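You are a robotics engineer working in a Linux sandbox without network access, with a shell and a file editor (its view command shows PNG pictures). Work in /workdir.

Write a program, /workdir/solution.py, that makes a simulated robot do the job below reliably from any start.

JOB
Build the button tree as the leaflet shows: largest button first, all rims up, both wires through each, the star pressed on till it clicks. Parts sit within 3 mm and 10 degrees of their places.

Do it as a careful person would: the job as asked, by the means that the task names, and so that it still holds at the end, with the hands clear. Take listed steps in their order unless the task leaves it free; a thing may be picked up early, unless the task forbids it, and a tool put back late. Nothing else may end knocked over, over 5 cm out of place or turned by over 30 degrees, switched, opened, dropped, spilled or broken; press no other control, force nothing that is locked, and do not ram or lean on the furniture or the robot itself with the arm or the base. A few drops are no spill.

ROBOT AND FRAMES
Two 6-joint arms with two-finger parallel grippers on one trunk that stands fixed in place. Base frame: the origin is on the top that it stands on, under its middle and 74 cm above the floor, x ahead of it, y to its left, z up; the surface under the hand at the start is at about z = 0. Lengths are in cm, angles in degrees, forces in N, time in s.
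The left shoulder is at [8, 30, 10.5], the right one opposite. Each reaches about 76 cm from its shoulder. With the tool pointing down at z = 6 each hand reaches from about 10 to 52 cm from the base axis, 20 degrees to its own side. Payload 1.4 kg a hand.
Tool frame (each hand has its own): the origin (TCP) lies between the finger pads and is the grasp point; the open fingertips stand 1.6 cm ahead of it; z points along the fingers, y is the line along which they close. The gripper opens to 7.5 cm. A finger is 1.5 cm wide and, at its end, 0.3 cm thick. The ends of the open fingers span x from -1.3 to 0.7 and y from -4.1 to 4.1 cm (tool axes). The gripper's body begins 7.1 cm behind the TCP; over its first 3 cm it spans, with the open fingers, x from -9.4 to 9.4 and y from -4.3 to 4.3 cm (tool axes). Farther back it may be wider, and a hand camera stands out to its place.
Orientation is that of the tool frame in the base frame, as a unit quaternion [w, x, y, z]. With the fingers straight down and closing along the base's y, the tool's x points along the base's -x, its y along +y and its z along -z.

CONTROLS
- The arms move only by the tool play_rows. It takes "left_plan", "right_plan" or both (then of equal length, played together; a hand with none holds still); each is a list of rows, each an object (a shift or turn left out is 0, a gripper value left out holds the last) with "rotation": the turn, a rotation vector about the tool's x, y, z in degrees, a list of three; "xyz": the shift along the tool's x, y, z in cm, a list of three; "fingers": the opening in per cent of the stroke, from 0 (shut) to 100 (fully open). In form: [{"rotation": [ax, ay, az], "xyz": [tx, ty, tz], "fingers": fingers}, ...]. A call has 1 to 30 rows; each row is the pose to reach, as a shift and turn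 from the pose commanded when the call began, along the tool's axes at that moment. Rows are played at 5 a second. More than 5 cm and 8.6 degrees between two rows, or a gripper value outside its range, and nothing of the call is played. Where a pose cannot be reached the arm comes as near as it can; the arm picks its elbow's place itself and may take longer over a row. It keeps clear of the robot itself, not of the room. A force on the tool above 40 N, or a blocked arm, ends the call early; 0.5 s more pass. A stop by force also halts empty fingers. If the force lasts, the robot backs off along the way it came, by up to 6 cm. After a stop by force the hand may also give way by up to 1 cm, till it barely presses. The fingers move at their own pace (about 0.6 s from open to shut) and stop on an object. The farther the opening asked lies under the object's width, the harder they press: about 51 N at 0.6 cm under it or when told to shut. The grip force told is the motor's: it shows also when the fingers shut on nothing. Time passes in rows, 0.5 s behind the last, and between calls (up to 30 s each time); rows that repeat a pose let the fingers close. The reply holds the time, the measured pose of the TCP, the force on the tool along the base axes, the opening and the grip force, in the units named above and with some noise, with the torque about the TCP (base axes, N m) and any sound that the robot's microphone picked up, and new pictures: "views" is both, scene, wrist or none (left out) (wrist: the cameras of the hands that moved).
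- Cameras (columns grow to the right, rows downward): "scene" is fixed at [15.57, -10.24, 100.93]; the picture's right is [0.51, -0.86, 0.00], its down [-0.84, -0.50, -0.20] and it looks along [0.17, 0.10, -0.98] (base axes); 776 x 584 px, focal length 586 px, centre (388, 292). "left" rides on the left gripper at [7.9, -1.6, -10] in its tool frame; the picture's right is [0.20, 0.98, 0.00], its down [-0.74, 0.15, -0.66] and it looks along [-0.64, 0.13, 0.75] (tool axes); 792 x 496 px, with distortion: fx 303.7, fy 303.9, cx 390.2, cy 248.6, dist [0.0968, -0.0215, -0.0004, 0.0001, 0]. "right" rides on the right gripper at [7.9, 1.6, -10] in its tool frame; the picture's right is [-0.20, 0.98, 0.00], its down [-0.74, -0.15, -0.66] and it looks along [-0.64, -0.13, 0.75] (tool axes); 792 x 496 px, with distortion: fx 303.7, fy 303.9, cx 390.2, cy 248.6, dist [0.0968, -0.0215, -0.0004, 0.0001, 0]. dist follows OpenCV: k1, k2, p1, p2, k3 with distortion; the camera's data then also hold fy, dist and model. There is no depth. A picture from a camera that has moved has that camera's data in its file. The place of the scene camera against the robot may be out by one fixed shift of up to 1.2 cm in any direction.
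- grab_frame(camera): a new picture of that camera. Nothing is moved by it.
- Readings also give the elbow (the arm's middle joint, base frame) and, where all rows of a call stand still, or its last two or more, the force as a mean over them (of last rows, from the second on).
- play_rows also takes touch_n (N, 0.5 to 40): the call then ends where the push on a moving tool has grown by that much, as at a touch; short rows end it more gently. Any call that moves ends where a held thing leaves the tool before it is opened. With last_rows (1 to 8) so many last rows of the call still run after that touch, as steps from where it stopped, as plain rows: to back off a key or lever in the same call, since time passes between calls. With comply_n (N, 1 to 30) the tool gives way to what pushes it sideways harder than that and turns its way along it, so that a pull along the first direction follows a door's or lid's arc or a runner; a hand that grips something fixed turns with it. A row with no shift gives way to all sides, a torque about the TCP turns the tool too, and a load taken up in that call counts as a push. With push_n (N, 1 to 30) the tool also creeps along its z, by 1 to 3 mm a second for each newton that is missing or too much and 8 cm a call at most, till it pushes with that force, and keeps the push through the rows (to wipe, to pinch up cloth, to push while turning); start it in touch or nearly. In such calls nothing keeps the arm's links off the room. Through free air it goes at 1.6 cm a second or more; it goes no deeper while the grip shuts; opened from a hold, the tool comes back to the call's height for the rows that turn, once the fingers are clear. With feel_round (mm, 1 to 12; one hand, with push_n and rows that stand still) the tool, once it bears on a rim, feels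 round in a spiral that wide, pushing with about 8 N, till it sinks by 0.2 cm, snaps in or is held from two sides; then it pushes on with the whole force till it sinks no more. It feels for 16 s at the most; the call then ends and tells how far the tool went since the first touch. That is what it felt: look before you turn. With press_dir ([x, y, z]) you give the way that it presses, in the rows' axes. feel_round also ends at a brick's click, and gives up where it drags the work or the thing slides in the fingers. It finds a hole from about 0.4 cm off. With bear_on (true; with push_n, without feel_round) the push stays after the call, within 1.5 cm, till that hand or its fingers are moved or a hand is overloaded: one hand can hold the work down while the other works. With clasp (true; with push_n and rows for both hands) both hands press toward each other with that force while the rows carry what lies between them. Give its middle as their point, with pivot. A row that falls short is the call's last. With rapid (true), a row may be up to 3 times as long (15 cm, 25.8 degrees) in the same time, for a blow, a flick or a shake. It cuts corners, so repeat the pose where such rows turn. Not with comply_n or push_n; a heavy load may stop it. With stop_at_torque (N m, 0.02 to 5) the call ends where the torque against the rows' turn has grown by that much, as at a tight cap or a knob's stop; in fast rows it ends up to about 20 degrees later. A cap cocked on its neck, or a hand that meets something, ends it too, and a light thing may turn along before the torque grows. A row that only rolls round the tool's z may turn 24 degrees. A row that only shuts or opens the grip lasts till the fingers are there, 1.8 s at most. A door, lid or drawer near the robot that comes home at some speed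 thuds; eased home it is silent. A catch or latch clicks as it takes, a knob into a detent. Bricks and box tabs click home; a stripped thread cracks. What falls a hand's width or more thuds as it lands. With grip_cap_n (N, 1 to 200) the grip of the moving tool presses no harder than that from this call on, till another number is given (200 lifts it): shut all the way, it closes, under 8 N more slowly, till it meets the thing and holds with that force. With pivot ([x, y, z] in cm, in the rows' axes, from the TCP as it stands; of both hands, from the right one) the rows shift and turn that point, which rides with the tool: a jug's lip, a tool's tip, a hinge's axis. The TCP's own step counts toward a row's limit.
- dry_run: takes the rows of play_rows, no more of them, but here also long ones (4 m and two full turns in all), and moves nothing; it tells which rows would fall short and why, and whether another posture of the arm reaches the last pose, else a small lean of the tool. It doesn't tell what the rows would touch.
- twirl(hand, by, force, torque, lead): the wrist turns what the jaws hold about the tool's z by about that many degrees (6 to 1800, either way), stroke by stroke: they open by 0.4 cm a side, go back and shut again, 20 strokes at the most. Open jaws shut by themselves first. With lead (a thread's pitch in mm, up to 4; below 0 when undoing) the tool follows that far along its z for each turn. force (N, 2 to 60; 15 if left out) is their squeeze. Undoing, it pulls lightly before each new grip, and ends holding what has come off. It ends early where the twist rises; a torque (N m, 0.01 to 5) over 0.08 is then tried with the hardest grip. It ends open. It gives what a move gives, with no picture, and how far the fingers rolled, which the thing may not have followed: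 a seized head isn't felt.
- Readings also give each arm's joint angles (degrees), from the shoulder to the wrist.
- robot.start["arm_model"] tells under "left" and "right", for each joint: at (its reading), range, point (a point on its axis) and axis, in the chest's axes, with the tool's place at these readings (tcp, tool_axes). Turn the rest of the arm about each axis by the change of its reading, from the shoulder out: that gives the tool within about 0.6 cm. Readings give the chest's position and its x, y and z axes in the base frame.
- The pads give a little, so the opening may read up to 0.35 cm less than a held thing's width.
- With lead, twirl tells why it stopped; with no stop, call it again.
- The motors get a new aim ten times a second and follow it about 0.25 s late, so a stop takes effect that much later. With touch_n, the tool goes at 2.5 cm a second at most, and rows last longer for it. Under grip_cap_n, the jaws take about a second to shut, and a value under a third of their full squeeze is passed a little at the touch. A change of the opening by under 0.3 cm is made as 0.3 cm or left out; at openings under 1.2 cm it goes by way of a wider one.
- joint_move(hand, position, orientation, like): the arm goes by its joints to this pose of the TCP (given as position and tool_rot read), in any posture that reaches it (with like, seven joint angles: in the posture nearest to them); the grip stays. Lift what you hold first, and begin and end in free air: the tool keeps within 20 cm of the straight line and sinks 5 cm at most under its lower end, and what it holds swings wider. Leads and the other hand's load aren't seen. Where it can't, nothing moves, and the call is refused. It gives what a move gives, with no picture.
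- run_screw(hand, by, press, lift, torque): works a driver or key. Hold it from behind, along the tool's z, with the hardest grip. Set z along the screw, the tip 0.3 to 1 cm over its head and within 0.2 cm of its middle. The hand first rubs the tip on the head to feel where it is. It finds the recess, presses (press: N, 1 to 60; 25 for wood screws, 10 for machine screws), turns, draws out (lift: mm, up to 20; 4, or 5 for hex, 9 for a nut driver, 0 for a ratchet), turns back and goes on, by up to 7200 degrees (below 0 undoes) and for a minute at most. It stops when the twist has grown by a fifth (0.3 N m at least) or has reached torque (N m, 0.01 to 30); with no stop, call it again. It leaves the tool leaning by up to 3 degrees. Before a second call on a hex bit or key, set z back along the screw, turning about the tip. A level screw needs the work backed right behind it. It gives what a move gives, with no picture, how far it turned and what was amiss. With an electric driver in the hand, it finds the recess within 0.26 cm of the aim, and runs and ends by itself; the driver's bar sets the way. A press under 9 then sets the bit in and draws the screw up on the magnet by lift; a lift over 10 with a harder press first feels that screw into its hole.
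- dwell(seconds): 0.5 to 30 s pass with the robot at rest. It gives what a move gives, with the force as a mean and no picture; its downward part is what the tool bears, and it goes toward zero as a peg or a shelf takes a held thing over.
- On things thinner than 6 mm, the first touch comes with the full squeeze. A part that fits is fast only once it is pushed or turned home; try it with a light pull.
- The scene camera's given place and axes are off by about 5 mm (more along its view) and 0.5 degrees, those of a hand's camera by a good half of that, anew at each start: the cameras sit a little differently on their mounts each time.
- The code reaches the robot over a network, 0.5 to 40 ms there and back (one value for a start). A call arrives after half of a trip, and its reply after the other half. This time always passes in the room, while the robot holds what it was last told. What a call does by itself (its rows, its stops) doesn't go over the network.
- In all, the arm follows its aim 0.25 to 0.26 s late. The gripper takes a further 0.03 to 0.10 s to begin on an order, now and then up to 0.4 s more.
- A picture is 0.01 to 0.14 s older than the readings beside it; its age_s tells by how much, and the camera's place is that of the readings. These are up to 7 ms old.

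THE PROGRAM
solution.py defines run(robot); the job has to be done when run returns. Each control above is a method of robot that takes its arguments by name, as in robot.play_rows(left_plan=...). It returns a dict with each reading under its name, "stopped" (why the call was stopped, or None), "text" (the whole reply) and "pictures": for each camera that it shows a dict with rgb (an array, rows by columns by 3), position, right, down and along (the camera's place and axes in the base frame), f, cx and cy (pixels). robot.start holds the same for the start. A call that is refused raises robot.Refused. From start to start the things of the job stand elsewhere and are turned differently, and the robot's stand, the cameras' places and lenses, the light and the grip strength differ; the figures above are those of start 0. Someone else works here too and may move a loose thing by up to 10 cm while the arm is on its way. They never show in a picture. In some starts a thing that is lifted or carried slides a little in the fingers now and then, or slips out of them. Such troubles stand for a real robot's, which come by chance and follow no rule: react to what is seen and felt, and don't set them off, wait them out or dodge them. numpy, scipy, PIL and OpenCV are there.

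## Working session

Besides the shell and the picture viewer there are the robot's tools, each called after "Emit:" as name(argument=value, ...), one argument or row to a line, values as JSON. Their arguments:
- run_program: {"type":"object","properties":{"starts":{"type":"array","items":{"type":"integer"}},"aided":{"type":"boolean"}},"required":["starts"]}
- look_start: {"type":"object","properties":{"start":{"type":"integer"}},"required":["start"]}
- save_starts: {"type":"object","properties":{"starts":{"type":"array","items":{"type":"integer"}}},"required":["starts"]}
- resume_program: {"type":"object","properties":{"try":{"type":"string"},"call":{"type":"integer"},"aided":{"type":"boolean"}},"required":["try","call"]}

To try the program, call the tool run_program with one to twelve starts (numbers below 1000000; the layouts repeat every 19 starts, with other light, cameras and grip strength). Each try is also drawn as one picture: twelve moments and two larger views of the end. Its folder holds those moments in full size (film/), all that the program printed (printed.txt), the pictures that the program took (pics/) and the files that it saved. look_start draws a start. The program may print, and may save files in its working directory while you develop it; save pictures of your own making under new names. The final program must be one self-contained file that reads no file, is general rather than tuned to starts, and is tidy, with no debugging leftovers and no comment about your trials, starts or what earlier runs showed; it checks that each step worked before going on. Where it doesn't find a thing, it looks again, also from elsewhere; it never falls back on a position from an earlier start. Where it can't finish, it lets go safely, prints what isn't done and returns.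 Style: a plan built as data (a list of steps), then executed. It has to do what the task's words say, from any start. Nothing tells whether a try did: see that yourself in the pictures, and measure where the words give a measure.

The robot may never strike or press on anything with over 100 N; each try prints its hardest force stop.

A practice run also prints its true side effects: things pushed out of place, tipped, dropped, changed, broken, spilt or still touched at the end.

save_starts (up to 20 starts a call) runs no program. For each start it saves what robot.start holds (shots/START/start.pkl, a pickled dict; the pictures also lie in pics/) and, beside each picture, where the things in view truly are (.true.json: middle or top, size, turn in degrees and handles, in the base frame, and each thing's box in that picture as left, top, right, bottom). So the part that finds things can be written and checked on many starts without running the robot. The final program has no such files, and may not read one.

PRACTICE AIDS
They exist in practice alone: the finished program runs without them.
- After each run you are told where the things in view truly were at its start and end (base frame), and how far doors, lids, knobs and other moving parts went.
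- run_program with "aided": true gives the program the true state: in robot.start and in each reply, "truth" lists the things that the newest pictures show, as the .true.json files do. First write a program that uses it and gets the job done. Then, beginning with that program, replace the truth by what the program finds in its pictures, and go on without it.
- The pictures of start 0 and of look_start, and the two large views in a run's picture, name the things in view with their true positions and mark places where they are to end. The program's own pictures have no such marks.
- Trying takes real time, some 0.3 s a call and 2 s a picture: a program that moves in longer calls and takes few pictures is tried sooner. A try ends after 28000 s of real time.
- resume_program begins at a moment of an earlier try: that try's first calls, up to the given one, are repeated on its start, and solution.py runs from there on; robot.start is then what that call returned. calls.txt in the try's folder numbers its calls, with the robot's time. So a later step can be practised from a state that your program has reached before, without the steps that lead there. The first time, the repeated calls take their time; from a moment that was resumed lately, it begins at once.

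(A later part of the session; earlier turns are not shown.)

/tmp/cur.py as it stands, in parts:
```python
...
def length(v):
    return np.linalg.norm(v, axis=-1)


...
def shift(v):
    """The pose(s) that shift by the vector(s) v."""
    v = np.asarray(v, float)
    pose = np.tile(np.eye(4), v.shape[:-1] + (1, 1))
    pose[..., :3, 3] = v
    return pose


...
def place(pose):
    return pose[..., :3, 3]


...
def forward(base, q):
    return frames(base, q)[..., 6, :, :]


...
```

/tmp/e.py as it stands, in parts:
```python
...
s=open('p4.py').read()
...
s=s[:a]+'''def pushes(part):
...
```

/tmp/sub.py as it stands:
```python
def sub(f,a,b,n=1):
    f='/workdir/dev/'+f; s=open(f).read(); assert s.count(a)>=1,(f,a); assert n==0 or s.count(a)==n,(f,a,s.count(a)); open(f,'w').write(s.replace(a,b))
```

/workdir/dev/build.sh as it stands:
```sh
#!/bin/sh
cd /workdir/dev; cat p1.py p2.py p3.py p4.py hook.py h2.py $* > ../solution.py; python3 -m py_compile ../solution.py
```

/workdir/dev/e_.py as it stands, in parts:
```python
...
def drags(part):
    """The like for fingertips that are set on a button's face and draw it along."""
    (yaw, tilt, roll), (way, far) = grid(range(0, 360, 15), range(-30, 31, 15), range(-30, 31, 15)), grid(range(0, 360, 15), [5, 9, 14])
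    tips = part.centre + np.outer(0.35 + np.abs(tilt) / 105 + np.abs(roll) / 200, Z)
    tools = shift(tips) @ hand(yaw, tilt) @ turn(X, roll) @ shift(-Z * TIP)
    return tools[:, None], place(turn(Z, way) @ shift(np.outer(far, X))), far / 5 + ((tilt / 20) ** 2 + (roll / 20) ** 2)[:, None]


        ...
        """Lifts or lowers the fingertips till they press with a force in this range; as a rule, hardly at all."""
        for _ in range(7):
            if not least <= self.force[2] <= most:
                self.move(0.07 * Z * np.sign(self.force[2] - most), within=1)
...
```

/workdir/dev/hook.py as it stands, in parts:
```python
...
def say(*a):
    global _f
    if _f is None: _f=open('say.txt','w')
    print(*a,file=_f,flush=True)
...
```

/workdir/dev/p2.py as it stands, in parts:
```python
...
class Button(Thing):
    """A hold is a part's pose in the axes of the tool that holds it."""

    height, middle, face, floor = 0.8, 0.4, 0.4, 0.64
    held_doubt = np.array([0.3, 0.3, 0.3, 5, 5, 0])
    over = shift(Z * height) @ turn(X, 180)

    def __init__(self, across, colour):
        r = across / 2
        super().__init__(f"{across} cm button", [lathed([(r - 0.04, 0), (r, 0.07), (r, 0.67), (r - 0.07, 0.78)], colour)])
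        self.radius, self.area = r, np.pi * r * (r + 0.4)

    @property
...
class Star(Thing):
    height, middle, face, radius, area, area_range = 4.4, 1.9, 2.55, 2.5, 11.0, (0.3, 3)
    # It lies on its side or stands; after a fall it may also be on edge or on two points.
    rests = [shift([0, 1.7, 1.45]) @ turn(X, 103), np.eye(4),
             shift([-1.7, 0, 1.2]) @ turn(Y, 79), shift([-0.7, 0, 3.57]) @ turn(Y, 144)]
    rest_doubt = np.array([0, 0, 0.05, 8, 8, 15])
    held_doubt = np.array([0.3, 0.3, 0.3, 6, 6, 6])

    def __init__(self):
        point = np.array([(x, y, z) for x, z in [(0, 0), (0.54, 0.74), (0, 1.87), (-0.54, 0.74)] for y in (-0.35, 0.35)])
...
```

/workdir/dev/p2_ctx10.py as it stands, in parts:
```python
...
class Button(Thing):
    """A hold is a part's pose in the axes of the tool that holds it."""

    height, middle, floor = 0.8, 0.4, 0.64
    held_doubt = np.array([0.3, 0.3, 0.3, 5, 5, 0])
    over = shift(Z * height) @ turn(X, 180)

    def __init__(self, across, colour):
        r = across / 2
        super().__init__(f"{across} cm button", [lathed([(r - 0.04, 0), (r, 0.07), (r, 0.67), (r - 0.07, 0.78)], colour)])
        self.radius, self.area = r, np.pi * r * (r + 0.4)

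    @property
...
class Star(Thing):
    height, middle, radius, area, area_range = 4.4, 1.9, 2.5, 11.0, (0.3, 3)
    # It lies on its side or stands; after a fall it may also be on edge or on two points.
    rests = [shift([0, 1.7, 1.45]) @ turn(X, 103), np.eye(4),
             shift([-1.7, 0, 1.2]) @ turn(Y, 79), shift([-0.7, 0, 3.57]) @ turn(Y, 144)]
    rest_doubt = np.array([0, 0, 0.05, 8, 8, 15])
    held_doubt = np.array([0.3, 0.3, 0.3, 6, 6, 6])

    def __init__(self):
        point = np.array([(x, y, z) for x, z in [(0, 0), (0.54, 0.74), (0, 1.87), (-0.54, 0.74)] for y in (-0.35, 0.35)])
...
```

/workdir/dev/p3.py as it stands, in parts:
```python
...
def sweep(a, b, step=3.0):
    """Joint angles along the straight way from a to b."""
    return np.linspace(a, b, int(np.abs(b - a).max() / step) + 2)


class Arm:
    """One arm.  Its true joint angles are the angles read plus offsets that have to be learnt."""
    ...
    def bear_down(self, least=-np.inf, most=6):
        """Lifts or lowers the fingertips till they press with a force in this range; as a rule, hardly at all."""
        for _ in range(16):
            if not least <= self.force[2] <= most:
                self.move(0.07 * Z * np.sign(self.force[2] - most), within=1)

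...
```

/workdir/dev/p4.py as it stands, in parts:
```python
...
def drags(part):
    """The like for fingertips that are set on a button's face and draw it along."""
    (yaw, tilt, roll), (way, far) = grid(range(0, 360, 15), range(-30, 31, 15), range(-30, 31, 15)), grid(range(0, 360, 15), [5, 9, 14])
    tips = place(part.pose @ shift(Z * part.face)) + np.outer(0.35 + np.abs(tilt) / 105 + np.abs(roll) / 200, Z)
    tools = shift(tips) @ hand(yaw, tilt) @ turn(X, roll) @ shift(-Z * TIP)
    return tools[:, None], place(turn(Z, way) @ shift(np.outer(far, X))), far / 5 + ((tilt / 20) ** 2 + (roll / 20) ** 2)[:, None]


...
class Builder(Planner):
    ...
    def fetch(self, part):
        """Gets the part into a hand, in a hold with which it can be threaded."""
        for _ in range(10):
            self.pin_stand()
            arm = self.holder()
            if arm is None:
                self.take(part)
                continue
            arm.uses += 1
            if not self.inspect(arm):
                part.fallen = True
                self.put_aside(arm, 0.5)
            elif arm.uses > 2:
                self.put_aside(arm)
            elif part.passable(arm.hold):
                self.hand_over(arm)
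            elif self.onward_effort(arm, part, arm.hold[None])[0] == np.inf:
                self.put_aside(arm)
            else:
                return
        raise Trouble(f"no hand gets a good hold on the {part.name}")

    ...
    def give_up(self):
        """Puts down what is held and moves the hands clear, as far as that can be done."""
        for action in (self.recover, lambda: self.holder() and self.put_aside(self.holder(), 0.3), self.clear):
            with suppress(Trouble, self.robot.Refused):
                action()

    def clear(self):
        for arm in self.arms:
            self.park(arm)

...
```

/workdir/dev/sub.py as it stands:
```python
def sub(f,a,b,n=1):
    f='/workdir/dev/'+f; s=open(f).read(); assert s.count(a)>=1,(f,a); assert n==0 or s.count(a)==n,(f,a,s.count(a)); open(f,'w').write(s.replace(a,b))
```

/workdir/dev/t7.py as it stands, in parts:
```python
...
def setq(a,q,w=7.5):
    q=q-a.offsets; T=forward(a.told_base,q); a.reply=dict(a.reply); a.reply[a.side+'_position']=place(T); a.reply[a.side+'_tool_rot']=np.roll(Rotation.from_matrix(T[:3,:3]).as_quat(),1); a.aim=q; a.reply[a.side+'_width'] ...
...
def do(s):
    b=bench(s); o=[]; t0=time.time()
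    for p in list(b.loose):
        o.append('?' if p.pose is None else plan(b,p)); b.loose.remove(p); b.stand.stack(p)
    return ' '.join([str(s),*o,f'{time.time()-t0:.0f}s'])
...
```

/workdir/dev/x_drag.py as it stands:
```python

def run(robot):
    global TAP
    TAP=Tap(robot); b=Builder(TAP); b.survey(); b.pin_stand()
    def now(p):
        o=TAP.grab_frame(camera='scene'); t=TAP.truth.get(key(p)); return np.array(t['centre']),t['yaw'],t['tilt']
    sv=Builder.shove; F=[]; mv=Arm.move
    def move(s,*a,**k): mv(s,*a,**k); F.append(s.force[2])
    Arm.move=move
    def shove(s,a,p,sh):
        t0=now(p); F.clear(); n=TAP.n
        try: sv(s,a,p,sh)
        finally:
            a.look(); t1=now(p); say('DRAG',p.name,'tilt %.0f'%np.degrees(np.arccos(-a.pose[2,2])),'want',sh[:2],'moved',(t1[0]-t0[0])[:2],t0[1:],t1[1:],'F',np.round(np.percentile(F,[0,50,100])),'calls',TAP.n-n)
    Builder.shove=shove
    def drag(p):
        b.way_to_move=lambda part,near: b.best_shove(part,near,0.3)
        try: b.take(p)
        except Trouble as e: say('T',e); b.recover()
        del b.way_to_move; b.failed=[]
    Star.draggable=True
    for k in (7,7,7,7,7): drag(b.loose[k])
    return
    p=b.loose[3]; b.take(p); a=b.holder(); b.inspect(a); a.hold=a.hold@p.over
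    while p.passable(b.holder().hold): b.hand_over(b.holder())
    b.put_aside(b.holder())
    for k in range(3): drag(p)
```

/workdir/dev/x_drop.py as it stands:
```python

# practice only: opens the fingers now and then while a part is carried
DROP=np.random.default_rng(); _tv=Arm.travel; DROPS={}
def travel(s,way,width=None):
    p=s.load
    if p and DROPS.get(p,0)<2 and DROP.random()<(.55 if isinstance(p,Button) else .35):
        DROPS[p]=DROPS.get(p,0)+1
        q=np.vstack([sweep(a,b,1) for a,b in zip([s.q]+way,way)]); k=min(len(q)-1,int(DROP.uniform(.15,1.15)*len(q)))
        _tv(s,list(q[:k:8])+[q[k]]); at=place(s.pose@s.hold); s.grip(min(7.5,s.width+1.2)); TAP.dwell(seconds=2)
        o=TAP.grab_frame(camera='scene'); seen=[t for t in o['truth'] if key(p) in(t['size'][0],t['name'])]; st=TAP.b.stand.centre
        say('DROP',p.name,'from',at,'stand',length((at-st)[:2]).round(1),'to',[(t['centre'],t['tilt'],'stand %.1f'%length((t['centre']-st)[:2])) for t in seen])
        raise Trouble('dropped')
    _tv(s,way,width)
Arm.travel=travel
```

```bash
cd /workdir/runs; ls -d 027*; grep -hE "^DRAG|^T |no drag" 027*/say.txt | cut -c1-200
```

```text
027_start0
027_start16
DRAG star tilt 3 want [-1.29  4.83] moved [-0.2  0.2] (144.0, 103) (144.0, 103) F [-1.  1.  8.] calls 29
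DRAG star tilt 2 want [-1.29  4.83] moved [0.3 0.1] (144.0, 103) (138.0, 103) F [-1.  0. 13.] calls 28
DRAG star tilt 8 want [-1.29  4.83] moved [-0.1  0. ] (138.0, 103) (141.0, 103) F [-0.  1. 13.] calls 26
DRAG star tilt 2 want [2.5  4.33] moved [0.1 0. ] (141.0, 103) (142.0, 103) F [-1.  1. 10.] calls 26
DRAG 2.6 cm button tilt 1 want [3.54 3.54] moved [3.4 3.3] (11.0, 0) (12.0, 0) F [ 3.  8. 12.] calls 11
DRAG 5.3 cm button tilt 2 want [-2.5   4.33] moved [-2.1  4.2] (-137.0, 0) (-137.0, 0) F [6. 7. 8.] calls 8
DRAG 5.3 cm button tilt 3 want [-4.83 -1.29] moved [-4.2 -1.1] (-137.0, 0) (-138.0, 0) F [4. 8. 8.] calls 9
DRAG 4.3 cm button tilt 2 want [-3.54  3.54] moved [-3.4  3.2] (-1.0, 180) (1.0, 180) F [2. 6. 7.] calls 11
DRAG 4.3 cm button tilt 2 want [3.54 3.54] moved [3.4 3.2] (1.0, 180) (1.0, 180) F [3. 5. 7.] calls 14
DRAG 4.3 cm button tilt 2 want [-4.33 -2.5 ] moved [-3.8 -2.4] (1.0, 180) (1.0, 180) F [-1.  9. 10.] calls 12
DRAG star tilt 2 want [-1.29 -4.83] moved [-0.4 -0.7] (-162.0, 103) (-134.0, 103) F [-1.  1. 19.] calls 28
DRAG star tilt 3 want [-1.29 -4.83] moved [0.2 0.4] (-134.0, 103) (-134.0, 103) F [-1.  1.  7.] calls 27
DRAG star tilt 1 want [-1.29 -4.83] moved [0.  0.3] (-134.0, 103) (-132.0, 103) F [-1.  1. 14.] calls 28
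DRAG star tilt 2 want [-1.29 -4.83] moved [0.1 0.2] (-133.0, 103) (-131.0, 103) F [-1.  1. 16.] calls 34
DRAG 2.6 cm button tilt 3 want [-2.5   4.33] moved [-2.2  4. ] (-66.0, 0) (-67.0, 0) F [4. 6. 8.] calls 9
DRAG 5.3 cm button tilt 3 want [-4.33  2.5 ] moved [-3.9  2.3] (149.0, 0) (148.0, 0) F [ 1.  7. 10.] calls 13
DRAG 5.3 cm button tilt 3 want [ 3.54 -3.54] moved [ 3.3 -3.3] (148.0, 0) (149.0, 0) F [4. 6. 7.] calls 11
DRAG 4.3 cm button tilt 3 want [-4.33 -2.5 ] moved [-4.2 -2.3] (-162.0, 180) (-161.0, 180) F [4. 6. 8.] calls 11
DRAG 4.3 cm button tilt 3 want [ 1.29 -4.83] moved [ 1.1 -4.5] (-160.0, 180) (-161.0, 180) F [4. 6. 8.] calls 11
DRAG 4.3 cm button tilt 2 want [0. 5.] moved [0.  4.7] (-161.0, 180) (-161.0, 180) F [ 6. 10. 11.] calls 9
```

```bash
cd /workdir/dev
python3 - <<'E'
from sub import sub
sub('p3.py',"        for _ in range(7):\n            if not least","        for _ in range(16):\n            if not least")
sub('x_drag.py',"for k in (7,7,7,7,6,1,1): drag(b.loose[k])","for k in (7,7,7,7,7): drag(b.loose[k])\n    return")
E
./build.sh x_drag.py
```

```text
(no output)
```

Emit:
run_program(
  starts=[0,16],
  aided=true,
)

```text
start 0: the program ran to its end; ended at 298 s after 286 calls; force stops 0; side effects: none; picture: runs/028_start0/film.png
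truly, at the start (base frame, cm): tree stand middle [20.7, 1.7, 6.4], turned 138.0 degrees; coat button middle [37.4, -15.0, 0.4], turned 80.0 degrees; coat button middle [38.2, 12.8, 0.4], turned -137.0 degrees; coat button middle [49.8, 20.4, 0.4], turned -172.0 degrees; coat button middle [25.8, -11.7, 0.4], turned 49.0 degrees; coat button middle [24.1, 20.3, 0.4], turned -93.0 degrees; coat button middle [35.5, -3.4, 0.4], turned 117.0 degrees; coat button middle [35.0, 21.6, 0.4], turned 11.0 degrees; tree star middle [12.2, -15.6, 0.9], turned 144.0 degrees; stock box middle [66.5, -32.5, 4.1], turned -90.0 degrees; stock box middle [66.5, 39.5, 4.1], turned -90.0 degrees; leaflet middle [66.3, 8.5, 13.3], turned -88.0 degrees; stock box middle [66.5, -52.5, 4.1], turned -90.0 degrees
truly, at the end (base frame, cm): tree stand middle [20.7, 1.7, 6.4], turned 138.0 degrees; coat button middle [37.4, -15.0, 0.4], turned 80.0 degrees; coat button middle [38.2, 12.8, 0.4], turned -137.0 degrees; coat button middle [49.8, 20.4, 0.4], turned -172.0 degrees; coat button middle [25.8, -11.7, 0.4], turned 49.0 degrees; coat button middle [24.1, 20.3, 0.4], turned -93.0 degrees; coat button middle [35.5, -3.4, 0.4], turned 117.0 degrees; coat button middle [35.0, 21.6, 0.4], turned 11.0 degrees; tree star middle [12.0, -14.5, 0.9], turned 138.0 degrees; stock box middle [66.5, 39.5, 4.1], turned -90.0 degrees; cottage roof middle [24.0, 74.5, 4.5], turned -90.0 degrees

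start 16: the program ran to its end; ended at 290 s after 279 calls; force stops 0; side effects: none; picture: runs/028_start16/film.png
truly, at the start (base frame, cm): tree stand middle [40.8, 4.6, 6.4], turned -179.0 degrees; coat button middle [37.2, -30.2, 0.4], turned 64.0 degrees; coat button middle [21.3, 1.4, 0.4], turned 149.0 degrees; coat button middle [42.6, 23.9, 0.4], turned 44.0 degrees; coat button middle [21.6, -12.5, 0.4], turned -130.0 degrees; coat button middle [14.7, 14.6, 0.4], turned -113.0 degrees; coat button middle [30.7, -12.0, 0.4], turned 134.0 degrees; coat button middle [28.4, 3.8, 0.4], turned -65.0 degrees; tree star middle [28.8, -28.1, 0.9], turned -162.0 degrees; stock box middle [61.5, 34.5, 4.1], turned -90.0 degrees; stock box middle [61.5, -37.5, 4.1], turned -90.0 degrees; leaflet middle [59.2, -3.8, 13.3], turned -86.0 degrees; stock box middle [61.5, -57.5, 4.1], turned -90.0 degrees
truly, at the end (base frame, cm): tree stand middle [40.8, 4.6, 6.4], turned -179.0 degrees; coat button middle [37.2, -30.2, 0.4], turned 64.0 degrees; coat button middle [21.3, 1.4, 0.4], turned 149.0 degrees; coat button middle [42.6, 23.9, 0.4], turned 44.0 degrees; coat button middle [21.6, -12.5, 0.4], turned -130.0 degrees; coat button middle [30.7, -12.0, 0.4], turned 134.0 degrees; coat button middle [28.4, 3.8, 0.4], turned -65.0 degrees; tree star middle [28.7, -28.3, 0.9], turned -120.0 degrees; stock box middle [61.5, -37.5, 4.1], turned -90.0 degrees; stock box middle [61.5, 34.5, 4.1], turned -90.0 degrees; stock box middle [61.5, -57.5, 4.1], turned -90.0 degrees; leaflet middle [59.2, -3.8, 13.3], turned -86.0 degrees
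solution.py:1877: RuntimeWarning: invalid value encountered in arccos
  return f'{part.name} {arm.side} w {arm.width} at {place(tool)} tilt {np.degrees(np.arccos(-tool[2,2])):.0f} q {arm.q.round()} {err(part)} F {arm.force}'
```

```bash
cd /workdir/runs; grep -hE "^DRAG|^T |no drag" 028*/say.txt | cut -c1-200
```

```text
DRAG star tilt 6 want [-1.29  4.83] moved [-0.3  0.2] (144.0, 103) (144.0, 103) F [ 0.  1. 10.] calls 34
DRAG star tilt 4 want [-1.29  4.83] moved [0. 0.] (144.0, 103) (145.0, 103) F [-1.  2. 10.] calls 26
DRAG star tilt 5 want [-1.29  4.83] moved [0. 0.] (145.0, 103) (145.0, 103) F [-0.  1. 13.] calls 32
DRAG star tilt 6 want [-1.29  4.83] moved [0.  0.6] (145.0, 103) (138.0, 103) F [-1.  2. 12.] calls 29
DRAG star tilt 4 want [2.5  4.33] moved [0.3 0.2] (138.0, 103) (138.0, 103) F [ 0.  2. 14.] calls 26
DRAG star tilt 2 want [-1.29 -4.83] moved [ 0.2 -0.9] (-162.0, 99) (-129.0, 103) F [-0.  1.  9.] calls 28
DRAG star tilt 3 want [-1.29 -4.83] moved [-0.1  0.2] (-129.0, 103) (-128.0, 103) F [-0.  2. 10.] calls 26
DRAG star tilt 3 want [-1.29 -4.83] moved [ 0.  -0.1] (-127.0, 103) (-124.0, 103) F [ 0.  2. 10.] calls 27
DRAG star tilt 3 want [-1.29 -4.83] moved [0.  0.4] (-124.0, 103) (-121.0, 103) F [ 0.  2. 10.] calls 25
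DRAG star tilt 3 want [-1.29 -4.83] moved [-0.2  0.2] (-121.0, 103) (-120.0, 103) F [0. 4. 9.] calls 28
```

```bash
cd /workdir/dev
python3 - <<'E'
from sub import sub
sub('p4.py',"tips = place(part.pose @ shift(Z * part.face)) + np.outer(0.35 + np.abs(tilt)","tips = part.centre + np.outer(0.35 + np.abs(tilt)")
sub('p2.py',"    height, middle, face, floor = 0.8, 0.4, 0.4, 0.64\n","    height, middle, floor = 0.8, 0.4, 0.64\n")
sub('p2.py',"    height, middle, face, radius, area, area_range = 4.4, 1.9, 2.55, 2.5, 11.0, (0.3, 3)","    height, middle, radius, area, area_range = 4.4, 1.9, 2.5, 11.0, (0.3, 3)")
sub('p3.py',"        for _ in range(16):\n            if not least","        for _ in range(10):\n            if not least")
sub('p4.py','''        for action in (self.recover, lambda''','''        if self.stand.pose is None and self.stand.lost_at is not None:
            self.stand.pose = shift(self.stand.lost_at)
        for action in (self.recover, lambda''')
E
cat > t10.py <<'E'
# heights of loaded routes
from t7 import *
import t7
R=[]
def travel(s,way,width=None):
    if s.load:
        q=np.vstack([sweep(a,b,1) for a,b in zip([s.q]+way,way)]); P=place(forward(s.base,q)@s.hold); d=length(np.diff(P,axis=0))
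        R.append((P[:,2].max()-P[[0,-1],2].max(),(P[1:,2]*d).sum()/d.sum(),d.sum(),d.sum()/length(P[-1]-P[0]),len(way),P[:,2].max()))
    setq(s,way[-1],s.width if width is None else width)
Arm.travel=travel
def job(s):
    R.clear(); x=do(s); return list(R),x
if __name__=='__main__':
    import multiprocessing as mp
    O=mp.Pool(2).map(job,range(19),1); A=np.array(sum((o[0] for o in O),[]))
    print('over ends, mean z, length, ratio, legs, top'); print(np.percentile(A,[25,50,75,90,100],0)); print(len(A),'bad',[o[1] for o in O if '!' in o[1]],'time',sum(int(o[1].split()[-1][:-1]) for o in O))
E
export OMP_NUM_THREADS=1; python3 t10.py
```

```text
over ends, mean z, length, ratio, legs, top
[[ 0.   13.79 28.31  1.07  1.   17.73]
 [ 0.72 14.84 34.51  1.18  2.   19.03]
 [ 1.48 17.   44.95  1.36  2.   19.66]
 [ 2.69 18.72 58.44  1.49  2.   20.67]
 [15.58 24.48 78.91  2.82  3.   32.48]]
215 bad [] time 185
```

```bash
cd /workdir/dev; sed -i 's/np.arccos(-tool\[2,2\])/np.arccos(min(1,-tool[2,2]))/' h2.py; ./build.sh x_drop.py; cat > sum.sh <<'E'
#!/bin/sh
# short account of runs: ./sum.sh 029
cd /workdir/runs
for d in $1*; do echo "== $d drops $(grep -c '^DROP' $d/say.txt) slips $(grep -c 'approach TROUBLE.*left the t\|hand_over TROUBLE.*left the t\|put_aside TROUBLE.*left the t' $d/say.txt) shoves $(grep -c 'hover cost.*shove \[' $d/say.txt) seated $(grep 'is_seated True' $d/say.txt | sed 's/.*, \([0-9]*\))$/\1/' | tr '\n' ' ') $(tail -1 $d/say.txt | cut -c1-30)"; grep -E "Error|hookerr" $d/say.txt | head -3; done
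E
chmod +x sum.sh; ./sum.sh 025
```

```text
== 025_start206 drops 1 slips 0 shoves 0 seated 0 0  end t 302.2 calls 247 cpu 55.6
== 025_start207 drops 4 slips 0 shoves 1 seated 0  end t 321.8 calls 169 cpu 85.9
== 025_start217 drops 6 slips 0 shoves 1 seated 0 0 0 0 0 0 0 0  end t 963.5 calls 753 cpu 114.
== 025_start220 drops 4 slips 1 shoves 0 seated 0  end t 551.6 calls 302 cpu 109.
```

Emit:
run_program(
  starts=[239,225,226,221,222,223],
  aided=true,
)

```text
start 239: the program ran to its end; ended at 765 s after 609 calls; force stops 0; side effects: none; picture: runs/029_start239/film.png
truly, at the start (base frame, cm): tree stand middle [32.6, 10.9, 6.4], turned 144.0 degrees; coat button middle [25.7, -24.1, 0.4], turned 51.0 degrees; coat button middle [20.3, -12.8, 0.4], turned 160.0 degrees; coat button middle [17.0, 36.5, 0.4], turned -67.0 degrees; coat button middle [9.3, -3.4, 0.4], turned -59.0 degrees; coat button middle [16.1, 17.3, 0.4], turned -28.0 degrees; coat button middle [22.8, -2.6, 0.4], turned -76.0 degrees; coat button middle [35.1, -5.6, 0.4], turned -17.0 degrees; tree star middle [3.0, -16.1, 0.9], turned -178.0 degrees; stock box middle [56.5, -32.5, 4.1], turned -90.0 degrees; stock box middle [56.5, 39.5, 4.1], turned -90.0 degrees; leaflet middle [51.8, 2.8, 13.3], turned -91.0 degrees; stock box middle [56.5, -52.5, 4.1], turned -90.0 degrees
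truly, at the end (base frame, cm): tree stand middle [25.3, 13.3, 6.4], turned 145.0 degrees; coat button middle [25.3, 13.2, 6.6], turned 145.0 degrees; coat button middle [25.3, 13.2, 7.4], turned -35.0 degrees; coat button middle [25.3, 13.2, 8.2], turned 143.0 degrees; coat button middle [25.3, 13.3, 9.0], turned 144.0 degrees; coat button middle [25.3, 13.3, 9.8], turned -36.0 degrees; coat button middle [25.3, 13.3, 10.6], turned -33.0 degrees; coat button middle [37.1, 35.3, 0.4], turned 169.0 degrees; tree star middle [3.0, -16.1, 0.9], turned -178.0 degrees; leaflet middle [51.8, 2.8, 13.3], turned -91.0 degrees; stock box middle [56.5, 39.5, 4.1], turned -90.0 degrees; gable panel middle [35.4, 75.4, 4.4], turned -90.0 degrees
thread the 5.8 cm button: dropped
thread the 5.3 cm button: the left arm was stopped: stopped in row 6 (left hand): the held thing left the tool; the commanded pose is now the measured one
thread the 5.3 cm button: dropped
thread the 5.3 cm button: dropped
thread the 3.2 cm button: the left arm was stopped: stopped in row 6 (left hand): the held thing left the tool; the commanded pose is now the measured one
thread the 2.6 cm button: dropped
thread the 2.6 cm button: the stand is not where it was
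EXC ValueError('matmul: Input operand 0 does not have enough dimensions (has 0, gufunc core with signatu

start 225: the program ran to its end; ended at 1566 s after 1159 calls; force stops 0; side effects: none; picture: runs/029_start225/film.png
truly, at the start (base frame, cm): tree stand middle [40.8, 4.6, 6.4], turned -179.0 degrees; coat button middle [37.2, -30.2, 0.4], turned 64.0 degrees; coat button middle [21.3, 1.4, 0.4], turned 149.0 degrees; coat button middle [42.6, 23.9, 0.4], turned 44.0 degrees; coat button middle [21.6, -12.5, 0.4], turned -130.0 degrees; coat button middle [14.7, 14.6, 0.4], turned -113.0 degrees; coat button middle [30.7, -12.0, 0.4], turned 134.0 degrees; coat button middle [28.4, 3.8, 0.4], turned -65.0 degrees; tree star middle [28.8, -28.1, 0.9], turned -162.0 degrees; stock box middle [61.5, 34.5, 4.1], turned -90.0 degrees; stock box middle [61.5, -37.5, 4.1], turned -90.0 degrees; leaflet middle [59.2, -3.8, 13.3], turned -86.0 degrees; stock box middle [61.5, -57.5, 4.1], turned -90.0 degrees; gable panel middle [40.4, 70.4, 4.4], turned -90.0 degrees
truly, at the end (base frame, cm): tree stand middle [40.9, 4.6, 6.4], turned -179.0 degrees; coat button middle [40.8, 4.6, 6.6], turned -179.0 degrees; coat button middle [40.9, 4.6, 7.4], turned -176.0 degrees; coat button middle [40.8, 4.6, 8.2], turned 2.0 degrees; coat button middle [40.9, 4.6, 9.0], turned 2.0 degrees; coat button middle [40.9, 4.6, 9.8], turned 3.0 degrees; coat button middle [40.9, 4.6, 10.6], turned -176.0 degrees; coat button middle [40.9, 4.6, 11.4], turned -1.0 degrees; tree star middle [40.9, 4.6, 14.1], turned -177.0 degrees; cottage roof middle [19.0, 69.5, 4.5], turned -90.0 degrees; stock box middle [61.5, 34.5, 4.1], turned -90.0 degrees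; stock box middle [61.5, -37.5, 4.1], turned -90.0 degrees; gable panel middle [40.4, 70.4, 4.4], turned -90.0 degrees; stitched fir middle [31.9, 73.5, 4.0], turned -90.0 degrees
thread the 5.8 cm button: dropped
thread the 5.8 cm button: dropped
thread the 5.3 cm button: dropped
thread the 4.8 cm button: the 4.8 cm button is not before the fingers
thread the 4.8 cm button: dropped
thread the 4.8 cm button: dropped
thread the 4.8 cm button: the 4.8 cm button is not on its seat
thread the 4.3 cm button: dropped
thread the 4.3 cm button: dropped
thread the 4.3 cm button: the 4.3 cm button does not stay in sight
thread the 4.3 cm button: the 4.3 cm button does not stay in sight
thread the 3.2 cm button: dropped
thread the 2.6 cm button: dropped
press the star on: dropped
press the star on: the right arm was stopped: stopped in row 14 (right hand): the held thing left the tool; the commanded pose is now the measured one
press the star on: the right arm was stopped: stopped in row 22 (right hand): the held thing left the tool; the commanded pose is now the measured one
The button tree is built.

start 226: the program ran to its end; ended at 1827 s after 1290 calls; force stops 0; side effects: none; picture: runs/029_start226/film.png
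truly, at the start (base frame, cm): tree stand middle [35.5, 4.4, 6.4], turned 97.0 degrees; coat button middle [26.1, -15.5, 0.4], turned 125.0 degrees; coat button middle [21.9, 14.6, 0.4], turned -40.0 degrees; coat button middle [38.2, 30.7, 0.4], turned 146.0 degrees; coat button middle [23.6, 0.1, 0.4], turned -139.0 degrees; coat button middle [28.2, 25.0, 0.4], turned -83.0 degrees; coat button middle [35.3, -13.1, 0.4], turned -114.0 degrees; coat button middle [35.3, 22.3, 0.4], turned -138.0 degrees; tree star middle [13.0, -10.4, 0.9], turned 65.0 degrees; stock box middle [61.5, -27.5, 4.1], turned -90.0 degrees; leaflet middle [57.7, 12.3, 13.3], turned -88.0 degrees; stock box middle [61.5, 44.5, 4.1], turned -90.0 degrees; stock box middle [61.5, -47.5, 4.1], turned -90.0 degrees
truly, at the end (base frame, cm): tree stand middle [35.5, 4.4, 6.4], turned 97.0 degrees; coat button middle [35.4, 4.4, 6.6], turned 97.0 degrees; coat button middle [35.5, 4.3, 7.4], turned -78.0 degrees; coat button middle [35.5, 4.3, 8.2], turned 98.0 degrees; coat button middle [35.5, 4.3, 9.0], turned -80.0 degrees; coat button middle [35.5, 4.4, 9.8], turned -85.0 degrees; coat button middle [35.5, 4.4, 10.6], turned -80.0 degrees; coat button middle [35.4, 4.4, 11.4], turned 96.0 degrees; tree star middle [35.5, 4.4, 14.1], turned 98.0 degrees; stock box middle [61.5, -27.5, 4.1], turned -90.0 degrees; stock box middle [61.5, -47.5, 4.1], turned -90.0 degrees; stock box middle [61.5, 44.5, 4.1], turned -90.0 degrees; leaflet middle [57.7, 12.3, 13.3], turned -88.0 degrees
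thread the 5.8 cm button: dropped
thread the 5.3 cm button: dropped
thread the 5.3 cm button: dropped
thread the 4.8 cm button: dropped
thread the 4.3 cm button: dropped
thread the 4.3 cm button: dropped
thread the 3.8 cm button: dropped
thread the 3.8 cm button: dropped
thread the 3.8 cm button: the right arm is at the end of its reach
thread the 3.8 cm button: the fingers do not shut squarely on the 3.8 cm button
thread the 3.2 cm button: dropped
thread the 3.2 cm button: the 3.2 cm button does not stay in sight
thread the 3.2 cm button: the 3.2 cm button does not stay in sight
thread the 3.2 cm button: dropped
thread the 2.6 cm button: dropped
thread the 2.6 cm button: the 2.6 cm button lies where no hand can take it
thread the 2.6 cm button: dropped
press the star on: dropped
The button tree is built.

start 221: the program ran to its end; ended at 1042 s after 790 calls; force stops 0; side effects: none; picture: runs/029_start221/film.png
truly, at the start (base frame, cm): tree stand middle [18.1, 5.0, 6.4], turned -16.0 degrees; coat button middle [32.0, -24.4, 0.4], turned 61.0 degrees; coat button middle [30.4, 14.3, 0.4], turned 38.0 degrees; coat button middle [36.9, 37.5, 0.4], turned 57.0 degrees; coat button middle [21.5, -4.9, 0.4], turned -2.0 degrees; coat button middle [27.4, 24.0, 0.4], turned -30.0 degrees; coat button middle [31.7, 0.0, 0.4], turned 48.0 degrees; coat button middle [38.0, 22.8, 0.4], turned -156.0 degrees; tree star middle [15.4, -7.9, 0.9], turned -1.0 degrees; stock box middle [61.5, -27.5, 4.1], turned -90.0 degrees; leaflet middle [56.2, 8.7, 13.3], turned -88.0 degrees; stock box middle [61.5, 44.5, 4.1], turned -90.0 degrees; stock box middle [61.5, -47.5, 4.1], turned -90.0 degrees
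truly, at the end (base frame, cm): tree stand middle [18.1, 5.0, 6.4], turned -16.0 degrees; coat button middle [18.1, 4.9, 6.6], turned 165.0 degrees; coat button middle [18.1, 5.0, 7.4], turned -16.0 degrees; coat button middle [18.1, 5.0, 8.2], turned -16.0 degrees; coat button middle [18.1, 5.0, 9.0], turned -13.0 degrees; coat button middle [18.1, 5.0, 9.8], turned -17.0 degrees; coat button middle [18.1, 5.0, 10.6], turned -16.0 degrees; coat button middle [18.1, 5.0, 11.4], turned 164.0 degrees; tree star middle [18.1, 5.0, 14.1], turned 165.0 degrees; stock box middle [61.5, 44.5, 4.1], turned -90.0 degrees; stock box middle [61.5, -27.5, 4.1], turned -90.0 degrees; leaflet middle [56.2, 8.7, 13.3], turned -88.0 degrees; stock box middle [61.5, -47.5, 4.1], turned -90.0 degrees
thread the 5.3 cm button: the left arm was stopped: stopped in row 6 (left hand): the held thing left the tool; the commanded pose is now the measured one
thread the 4.8 cm button: the left arm was stopped: stopped in row 14 (left hand): the held thing left the tool; the commanded pose is now the measured one
thread the 4.8 cm button: dropped
thread the 4.8 cm button: dropped
thread the 4.3 cm button: the right arm was stopped: stopped in row 12 (right hand): the held thing left the tool; the commanded pose is now the measured one
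thread the 4.3 cm button: dropped
thread the 3.8 cm button: dropped
thread the 3.8 cm button: dropped
thread the 2.6 cm button: the left arm was stopped: stopped in row 11 (left hand): the held thing left the tool; the commanded pose is now the measured one
press the star on: dropped
The button tree is built.

start 222: the program ran to its end; ended at 1325 s after 1048 calls; force stops 0; side effects: none; picture: runs/029_start222/film.png
truly, at the start (base frame, cm): tree stand middle [39.8, 2.2, 6.4], turned -79.0 degrees; coat button middle [47.1, -26.0, 0.4], turned -135.0 degrees; coat button middle [31.4, 14.9, 0.4], turned -72.0 degrees; coat button middle [45.8, 28.2, 0.4], turned -7.0 degrees; coat button middle [31.2, -14.5, 0.4], turned -83.0 degrees; coat button middle [18.8, 16.7, 0.4], turned 138.0 degrees; coat button middle [29.3, -5.2, 0.4], turned -89.0 degrees; coat button middle [46.2, 21.7, 0.4], turned 13.0 degrees; tree star middle [18.8, -22.0, 0.9], turned 145.0 degrees; stock box middle [66.5, -32.5, 4.1], turned -90.0 degrees; stock box middle [66.5, 39.5, 4.1], turned -90.0 degrees; leaflet middle [63.9, 4.2, 13.3], turned -89.0 degrees; stock box middle [66.5, -52.5, 4.1], turned -90.0 degrees
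truly, at the end (base frame, cm): tree stand middle [39.8, 2.2, 6.4], turned -79.0 degrees; coat button middle [39.9, 2.1, 6.6], turned 101.0 degrees; coat button middle [39.8, 2.2, 7.4], turned 102.0 degrees; coat button middle [39.8, 2.2, 8.2], turned -80.0 degrees; coat button middle [39.8, 2.2, 9.0], turned -78.0 degrees; coat button middle [39.8, 2.2, 9.8], turned 103.0 degrees; coat button middle [39.8, 2.1, 10.6], turned -79.0 degrees; coat button middle [39.8, 2.2, 11.4], turned -78.0 degrees; tree star middle [39.8, 2.2, 14.1], turned -79.0 degrees; stock box middle [66.5, -32.5, 4.1], turned -90.0 degrees; stock box middle [66.5, 39.5, 4.1], turned -90.0 degrees
thread the 5.8 cm button: dropped
thread the 5.8 cm button: dropped
thread the 5.3 cm button: dropped
thread the 5.3 cm button: the right arm was stopped: stopped in row 14 (right hand): the held thing left the tool; the commanded pose is now the measured one
thread the 4.3 cm button: the left arm was stopped: stopped in row 12 (left hand): the held thing left the tool; the commanded pose is now the measured one
thread the 4.3 cm button: dropped
thread the 4.3 cm button: dropped
thread the 3.8 cm button: dropped
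thread the 2.6 cm button: dropped
thread the 2.6 cm button: the left arm was stopped: stopped in row 6 (left hand): the held thing left the tool; the commanded pose is now the measured one
thread the 2.6 cm button: dropped
press the star on: the right arm was stopped: stopped in row 15 (right hand): the held thing left the tool; the commanded pose is now the measured one
press the star on: dropped
press the star on: dropped
press the star on: the left arm was stopped: stopped in row 17 (left hand): the held thing left the tool; the commanded pose is now the measured one
The button tree is built.

start 223: the program ran to its end; ended at 3010 s after 1273 calls; force stops 0; side effects: none; picture: runs/029_start223/film.png
truly, at the start (base frame, cm): tree stand middle [29.1, 6.6, 6.4], turned 95.0 degrees; coat button middle [35.3, -11.8, 0.4], turned 54.0 degrees; coat button middle [8.5, 13.7, 0.4], turned 6.0 degrees; coat button middle [37.1, 25.2, 0.4], turned 41.0 degrees; coat button middle [17.1, -2.9, 0.4], turned -93.0 degrees; coat button middle [28.7, 30.4, 0.4], turned 160.0 degrees; coat button middle [25.2, -3.9, 0.4], turned -168.0 degrees; coat button middle [39.5, 4.9, 0.4], turned -172.0 degrees; tree star middle [12.1, -10.4, 0.9], turned -120.0 degrees; stock box middle [61.5, -27.5, 4.1], turned -90.0 degrees; leaflet middle [56.6, 7.7, 13.3], turned -99.0 degrees; stock box middle [61.5, 44.5, 4.1], turned -90.0 degrees; stock box middle [61.5, -47.5, 4.1], turned -90.0 degrees
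truly, at the end (base frame, cm): tree stand middle [30.4, 6.9, 6.4], turned 93.0 degrees; coat button middle [30.4, 6.9, 6.6], turned 96.0 degrees; coat button middle [33.4, -62.5, 2.2], turned 94.0 degrees; coat button middle [28.7, 30.4, 0.4], turned 159.0 degrees; coat button middle [25.2, -3.9, 0.4], turned -168.0 degrees; tree star middle [12.1, -10.4, 0.9], turned -120.0 degrees; stock box middle [61.5, -27.5, 4.1], turned -90.0 degrees; stock box middle [61.5, 44.5, 4.1], turned -90.0 degrees; stock box middle [61.5, -47.5, 4.1], turned -90.0 degrees; leaflet middle [56.6, 7.7, 13.3], turned -99.0 degrees
thread the 5.8 cm button: dropped
thread the 5.8 cm button: dropped
thread the 5.3 cm button: dropped
thread the 5.3 cm button: dropped
thread the 4.8 cm button: dropped
thread the 4.3 cm button: dropped
thread the 4.3 cm button: dropped
thread the 4.3 cm button: the 4.3 cm button lies where no hand can take it
thread the 4.3 cm button: the 4.3 cm button is not to be seen
thread the 4.3 cm button: the 4.3 cm button is not to be seen
thread the 4.3 cm button: the 4.3 cm button lies where no hand can take it
thread the 4.3 cm button: the 4.3 cm button lies where no hand can take it
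thread the 4.3 cm button: the 4.3 cm button lies where no hand can take it
thread the 4.3 cm button: the 4.3 cm button lies where no hand can take it
thread the 4.3 cm button: the 4.3 cm button lies where no hand can take it
Not done: thread the 4.3 cm button; thread the 3.8 cm button; thread the 3.2 cm button; thread the 2.6 cm button; press the star on; move the hands clear
```

```bash
cd /workdir/dev; ./sum.sh 029
```

```text
== 029_start221 drops 6 slips 3 shoves 0 seated 0 0 0 0 0 0 0 0  end t 1041.6 calls 790 cpu 133
== 029_start222 drops 10 slips 4 shoves 0 seated 0 0 0 0 0 0 0 0  end t 1324.7 calls 1048 cpu 20
== 029_start223 drops 7 slips 0 shoves 0 seated 0 0 0  end t 3009.8 calls 1273 cpu 54
== 029_start225 drops 10 slips 2 shoves 1 seated 0 0 0 0 0 0 0 0  end t 1565.7 calls 1159 cpu 29
== 029_start226 drops 13 slips 0 shoves 2 seated 0 0 0 0 0 0 0 0  end t 1827.0 calls 1290 cpu 32
== 029_start239 drops 4 slips 0 shoves 0 seated 0 0 0 0 0 0  end t 764.6 calls 609 cpu 105.
ValueError: matmul: Input operand 0 does not have enough dimensions (has 0, gufunc core with signature (n?,k),(k,m?)->(n?,m?) requires 1)
```

```bash
cd /workdir/dev
cd ../runs; tail -42 029_start239/say.txt | cut -c1-190
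```

```text
  File "solution.py", line 1905, in run
    try: _run(TAP)
         ~~~~^^^^^
  File "solution.py", line 1817, in run
    if not carry_out(builder, step):
           ~~~~~~~~~^^^^^^^^^^^^^^^
  File "solution.py", line 1806, in carry_out
    action(*filter(None, [step.part]))
    ~~~~~~^^^^^^^^^^^^^^^^^^^^^^^^^^^^
  File "solution.py", line 1862, in g
    try: r=f(s,*a,**k)
           ~^^^^^^^^^^
  File "solution.py", line 1577, in fetch
    self.pin_stand()
    ~~~~~~~~~~~~~~^^
  File "solution.py", line 1862, in g
    try: r=f(s,*a,**k)
           ~^^^^^^^^^^
  File "solution.py", line 1184, in pin_stand
    self.search(stand)
    ~~~~~~~~~~~^^^^^^^
  File "solution.py", line 1175, in search
    if thing.pose is None and not arm.load and (view := self.view_of(arm, middle, views)):
                                                        ~~~~~~~~~~~~^^^^^^^^^^^^^^^^^^^^
  File "solution.py", line 1107, in view_of
    self.park(self.other(arm))
    ~~~~~~~~~^^^^^^^^^^^^^^^^^
  File "solution.py", line 1084, in park
    self.go(arm, arm.rest)
    ~~~~~~~^^^^^^^^^^^^^^^
  File "solution.py", line 1066, in go
    arm.travel(way, width)
    ~~~~~~~~~~^^^^^^^^^^^^
  File "solution.py", line 1918, in travel
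    o=TAP.grab_frame(camera='scene'); seen=[t for t in o['truth'] if key(p) in(t['size'][0],t['name'])]; st=TAP.b.stand.centre
                                                                                                            ^^^^^^^^^^^^^^^^^^
  File "solution.py", line 228, in centre
    return place(self.pose @ shift(Z * self.middle))
                 ~~~~~~~~~~^~~~~~~~~~~~~~~~~~~~~~~~
ValueError: matmul: Input operand 0 does not have enough dimensions (has 0, gufunc core with signature (n?,k),(k,m?)->(n?,m?) requires 1)

end t 764.6 calls 609 cpu 105.325286762
```

```bash
cd /workdir/runs; grep -h "^DROP" 029*/say.txt | sed 's/ cm button//; s/stand//g' | awk '{$1=""; print}' | grep -v "0.4\], 0," | cut -c1-110; grep -n -B8 -A8 "check TROUBLE" 029_start225/say.txt | cut -c1-200
```

```text
 4.8 from [19.88 4.81 16.82] 1.7 to [([26.5, 6.8, 0.4], 180, ' 8.5')]
 star from [ 9.75 -19.02 27.59] 25.5 to [([9.3, -10.3, 0.9], 103, ' 17.8')]
 5.8 from [44.43 -2.08 18.63] 5.9 to []
 5.3 from [ 30.13 -16.31 18.94] 20.9 to []
 star from [27.5 36.19 17.67] 36.5 to [([15.4, 22.9, 0.9], 103, ' 32.4')]
 star from [24.95 14.95 14.32] 19.9 to [([21.1, 27.2, 0.9], 103, ' 31.6')]
 5.8 from [33.38 5.3 17.58] 4.1 to [([41.1, 2.9, 0.9], 11, ' 12.2')]
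 5.3 from [26.81 7.53 19.17] 2.8 to [([21.6, 10.3, 0.4], 180, ' 8.7')]
 5.3 from [29.22 31.67 18.9 ] 25.1 to [([29.0, 31.6, 1.2], 0, ' 25.0')]
 4.3 from [31.25 24.58 18.71] 18.3 to [([26.4, 29.0, 1.0], 164, ' 22.8')]
 4.3 from [39.1 3.26 19.01] 10.3 to [([33.6, -57.3, 2.2], 90, ' 63.9')]
 5.8 from [48.04 -6.53 30.87] 13.2 to [([45.9, -8.5, 0.4], 180, ' 14.0')]
 4.8 from [41.8 5.93 17.43] 1.0 to [([43.3, 25.4, 0.4], 180, ' 20.3')]
 4.8 from [ 46.24 -15.16 20.01] 20.2 to [([40.3, -10.6, 0.4], 180, ' 15.1')]
 4.3 from [38.26 8.66 17.94] 4.8 to [([38.0, 9.3, 1.3], 26, ' 5.5')]
 star from [48.67 14.39 17.99] 12.6 to [([17.6, -14.5, 0.9], 103, ' 30.1')]
 5.8 from [34.74 26.42 19.15] 21.7 to [([35.8, 24.9, 0.9], 9, ' 20.2')]
 5.3 from [33.15 5.72 17.86] 2.6 to []
 5.3 from [35.88 5.01 17.07] 0.8 to [([36.7, 16.8, 0.4], 180, ' 12.6')]
 4.8 from [38.77 23.63 15.08] 19.0 to [([37.3, 23.0, 0.9], 12, ' 18.2')]
 4.3 from [27.9 35.58 18.79] 31.9 to []
 3.8 from [35.29 8.94 17.54] 4.2 to [([20.9, 35.0, 0.4], 180, ' 33.8')]
 3.8 from [36.93 13.07 21.66] 8.6 to [([30.7, 20.2, 0.4], 180, ' 16.4')]
 2.6 from [32.76 7.22 16.96] 3.9 to [([31.1, 8.5, 1.3], 90, ' 6.0')]
 2.6 from [32.65 -0.11 17.74] 5.5 to [([22.5, 4.4, 0.4], 180, ' 13.3')]
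 star from [16.32 -9.09 6.47] 23.8 to [([18.1, -12.2, 0.9], 103, ' 24.4')]
 5.3 from [30.74 30.15 18.23] 17.2 to []
 5.3 from [33.26 3.3 24.42] 12.5 to [([35.6, 6.7, 0.4], 180, ' 11.8')]
147-   #415 true way [0.1 0. ] z 13.1 yaw -1 tilt 1 F [3.7 3.4 2.6] 
148-   #416 true way [0. 0.] z 13.1 yaw -1 tilt 1 F [1.1 1.5 0.2] 
149-   #417 true way [0. 0.] z 12.8 yaw -1 tilt 1 F [2.2 2.5 2.3] 
150-   #418 true way [0. 0.] z 12.6 yaw -1 tilt 1 F [2.6 3.6 2.6] 
151-   #420 way [0.03 0.03 0.59] spin [  1.4  -0.9 -13.7] sh [0.79 0.6  0.67 0.72] true way [0. 0.] z 12.6 yaw -1 tilt 1 F [2.6 3.6 2.6] 
152-[523s #380-420 cpu2.9] thread 
153-   #424 true way [0. 0.] z 8.3 yaw -1 tilt 1 F [3.2 3.7 1.2] 
154-[532s #428-428 cpu0.3] is_seated False z 7.77 [0.39 0.69 0.02 0.29] truth (array([40.8,  4.6,  8.2]), 2.0, 0)
155:[532s #428] check TROUBLE the 4.8 cm button is not on its seat
156-[532s #428-428 cpu0.6] pin_stand stand: e[0.11 0.  ] z-0.00 yaw e-0 n7
157-[558s #441-441 cpu0.6] is_seated True z 7.79 [0.6  0.77 0.61 0.86 0.6  0.76 0.71 0.82] truth (array([40.8,  4.6,  8.2]), 2.0, 0)
158-[558s #428-441 cpu2.0] recover 
159-[558s #441-441 cpu0.4] pin_stand stand: e[0.11 0.02] z-0.00 yaw e-1 n4
160-[563s #443-443 cpu0.5] pin_stand stand: e[ 0.15 -0.05] z-0.00 yaw e-1 n5
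161-[563s #441-443 cpu1.3] hover cost 1.3 left shove None
162-[573s #443-455 cpu0.2] close_in 4.3 cm button left w 6.1 at [ 21.15 -12.79   1.75] tilt 30 q [-74.  34.  -7.  48.  26. -60.] 4.3 cm button: e[ 0.09 -0.45] z0.51 yaw e-2 F [-0.5 -0.4  1.3]
163-[576s #457-457 cpu0.4] pin_stand stand: e[ 0.12 -0.03] z-0.00 yaw e-1 n5
```

```bash
cd /workdir/runs; sed -i 's/st=TAP.b.stand.centre/st=np.array(TAP.truth["tree stand"]["centre"])/' ../dev/x_drop.py; sed -n 128,147p 029_start225/say.txt | cut -c1-170; echo; grep "pin_stand" 029_start223/say.txt | awk 'NR%6==0' | cut -c1-100 | head -12
```

```text
[450s #332-339 cpu2.3] hover cost 1.2 left shove None
[459s #339-350 cpu0.2] close_in 4.8 cm button left w 6.61 at [ 39.65 -10.83   1.75] tilt 30 q [-54.  55. -41.  59.  24. -52.] 4.8 cm button: e[ 0.01 -0.32] z0.16 yaw e-1 
[462s #352-352 cpu0.6] pin_stand stand: e[ 0.11 -0.01] z-0.00 yaw e-0 n7
[462s #353-353 cpu0.0] feel_load True seen 0.59 hold [ 0.48 -0.    1.85] w 4.65 tilt 0.4 4.8 cm button: e[-0.21 -0.2 ] z4.46 yaw e-1 truth (array([ 40.5, -10.8,   4.8]), 
[462s #352-353 cpu0.1] inspect relief [[], [1.0, 1.0, 1.4]] above False
[462s #353-353 cpu1.0] meeting [   6.96   12.2     3.51    1.86 1200.     42.  ]
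[468s #355-355 cpu0.1] feel_load True seen 0.80 hold [ 0.13 -0.02  1.16] w 4.65 tilt 90.6 4.8 cm button: e[ 0.39 -0.3 ] z24.30 yaw e0 truth (array([25.5,  3.5, 24. ]), 21
[479s #358-367 cpu0.3] close_in 4.8 cm button right w 6.61 at [26.    1.86 25.02] tilt 60 q [ 31.  -4.  22.  31.  51. 107.] 4.8 cm button: e[ 0.46 -0.22] z24.47 yaw e1 F 
[483s #353-370 cpu1.7] hand_over 
[483s #370-370 cpu0.6] pin_stand stand: e[ 0.11 -0.  ] z-0.00 yaw e-0 n7
[483s #371-371 cpu0.0] feel_load True seen 0.87 hold [ 0.55 -0.02  1.87] w 4.65 tilt 90.3 4.8 cm button: e[0.22 0.23] z24.16 yaw e2 truth (array([25.4,  3.5, 24.2]), 19.0
[483s #370-371 cpu0.1] inspect relief [[14.9, 14.2, 21.0, 24.9], [1.0, 1.0, 1.4]] above True
[501s #371-380 cpu1.9] approach 
   #382 way [-0.07  0.18 -1.73] spin [ 0.4 -0.4  0.2] sh [0.82 0.68 0.57 0.68] true way [0.2 0.2] z 15.1 yaw -1 tilt 1 F [-1.7 -1.5  0.4] 
   #389 way [ 0.13 -0.   -0.97] spin [ 0.4 -0.8 -0.6] sh [0.82 0.62 0.52 0.71] true way [0.2 0. ] z 14.2 yaw -1 tilt 1 F [-2.4 -2.  -0.1] 
   #396 way [ 0.04 -0.08 -0.19] spin [ 0.7 -0.9 -0.9] sh [0.82 0.54 0.4  0.69] true way [ 0.1 -0.1] z 13.4 yaw -1 tilt 1 F [0.1 0.5 0.6] 
   #400 way [ 0.11 -0.09 -0.23] spin [ 0.7 -0.9 -1. ] sh [0.82 0.6  0.62 0.73] true way [ 0.1 -0.1] z 13.4 yaw -1 tilt 1 F [2.6 4.  1.4] 
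   #407 way [-0.1   0.06 -0.26] spin [ 0.8 -0.7 -2.3] sh [0.81 0.57 0.56 0.72] true way [-0.1  0. ] z 13.4 yaw -1 tilt 1 F [0.7 0.7 0.4] 
   #414 way [-0.02 -0.03 -0.26] spin [ 0.8 -0.7 -2.5] sh [0.79 0.56 0.56 0.74] true way [ 0.  -0.1] z 13.4 yaw -1 tilt 1 F [2.3 2.7 2.2] 
   #415 true way [0.1 0. ] z 13.1 yaw -1 tilt 1 F [3.7 3.4 2.6] 

[167s #74-74 cpu0.6] pin_stand stand: e[ 0.2  -0.04] z-0.00 yaw e0 n11
[281s #175-175 cpu0.3] pin_stand stand: e[ 0.16 -0.  ] z-0.00 yaw e0 n4
[401s #255-255 cpu0.4] pin_stand stand: e[0.15 0.02] z-0.00 yaw e1 n6
[588s #402-402 cpu0.4] pin_stand stand: e[ 0.2  -0.03] z-0.00 yaw e1 n4
[625s #428-428 cpu0.7] pin_stand stand: e[ 0.25 -0.13] z-0.00 yaw e0 n7
[2086s #955-955 cpu1.0] pin_stand stand: e[-0.05 -0.02] z-0.00 yaw e2 n12
```

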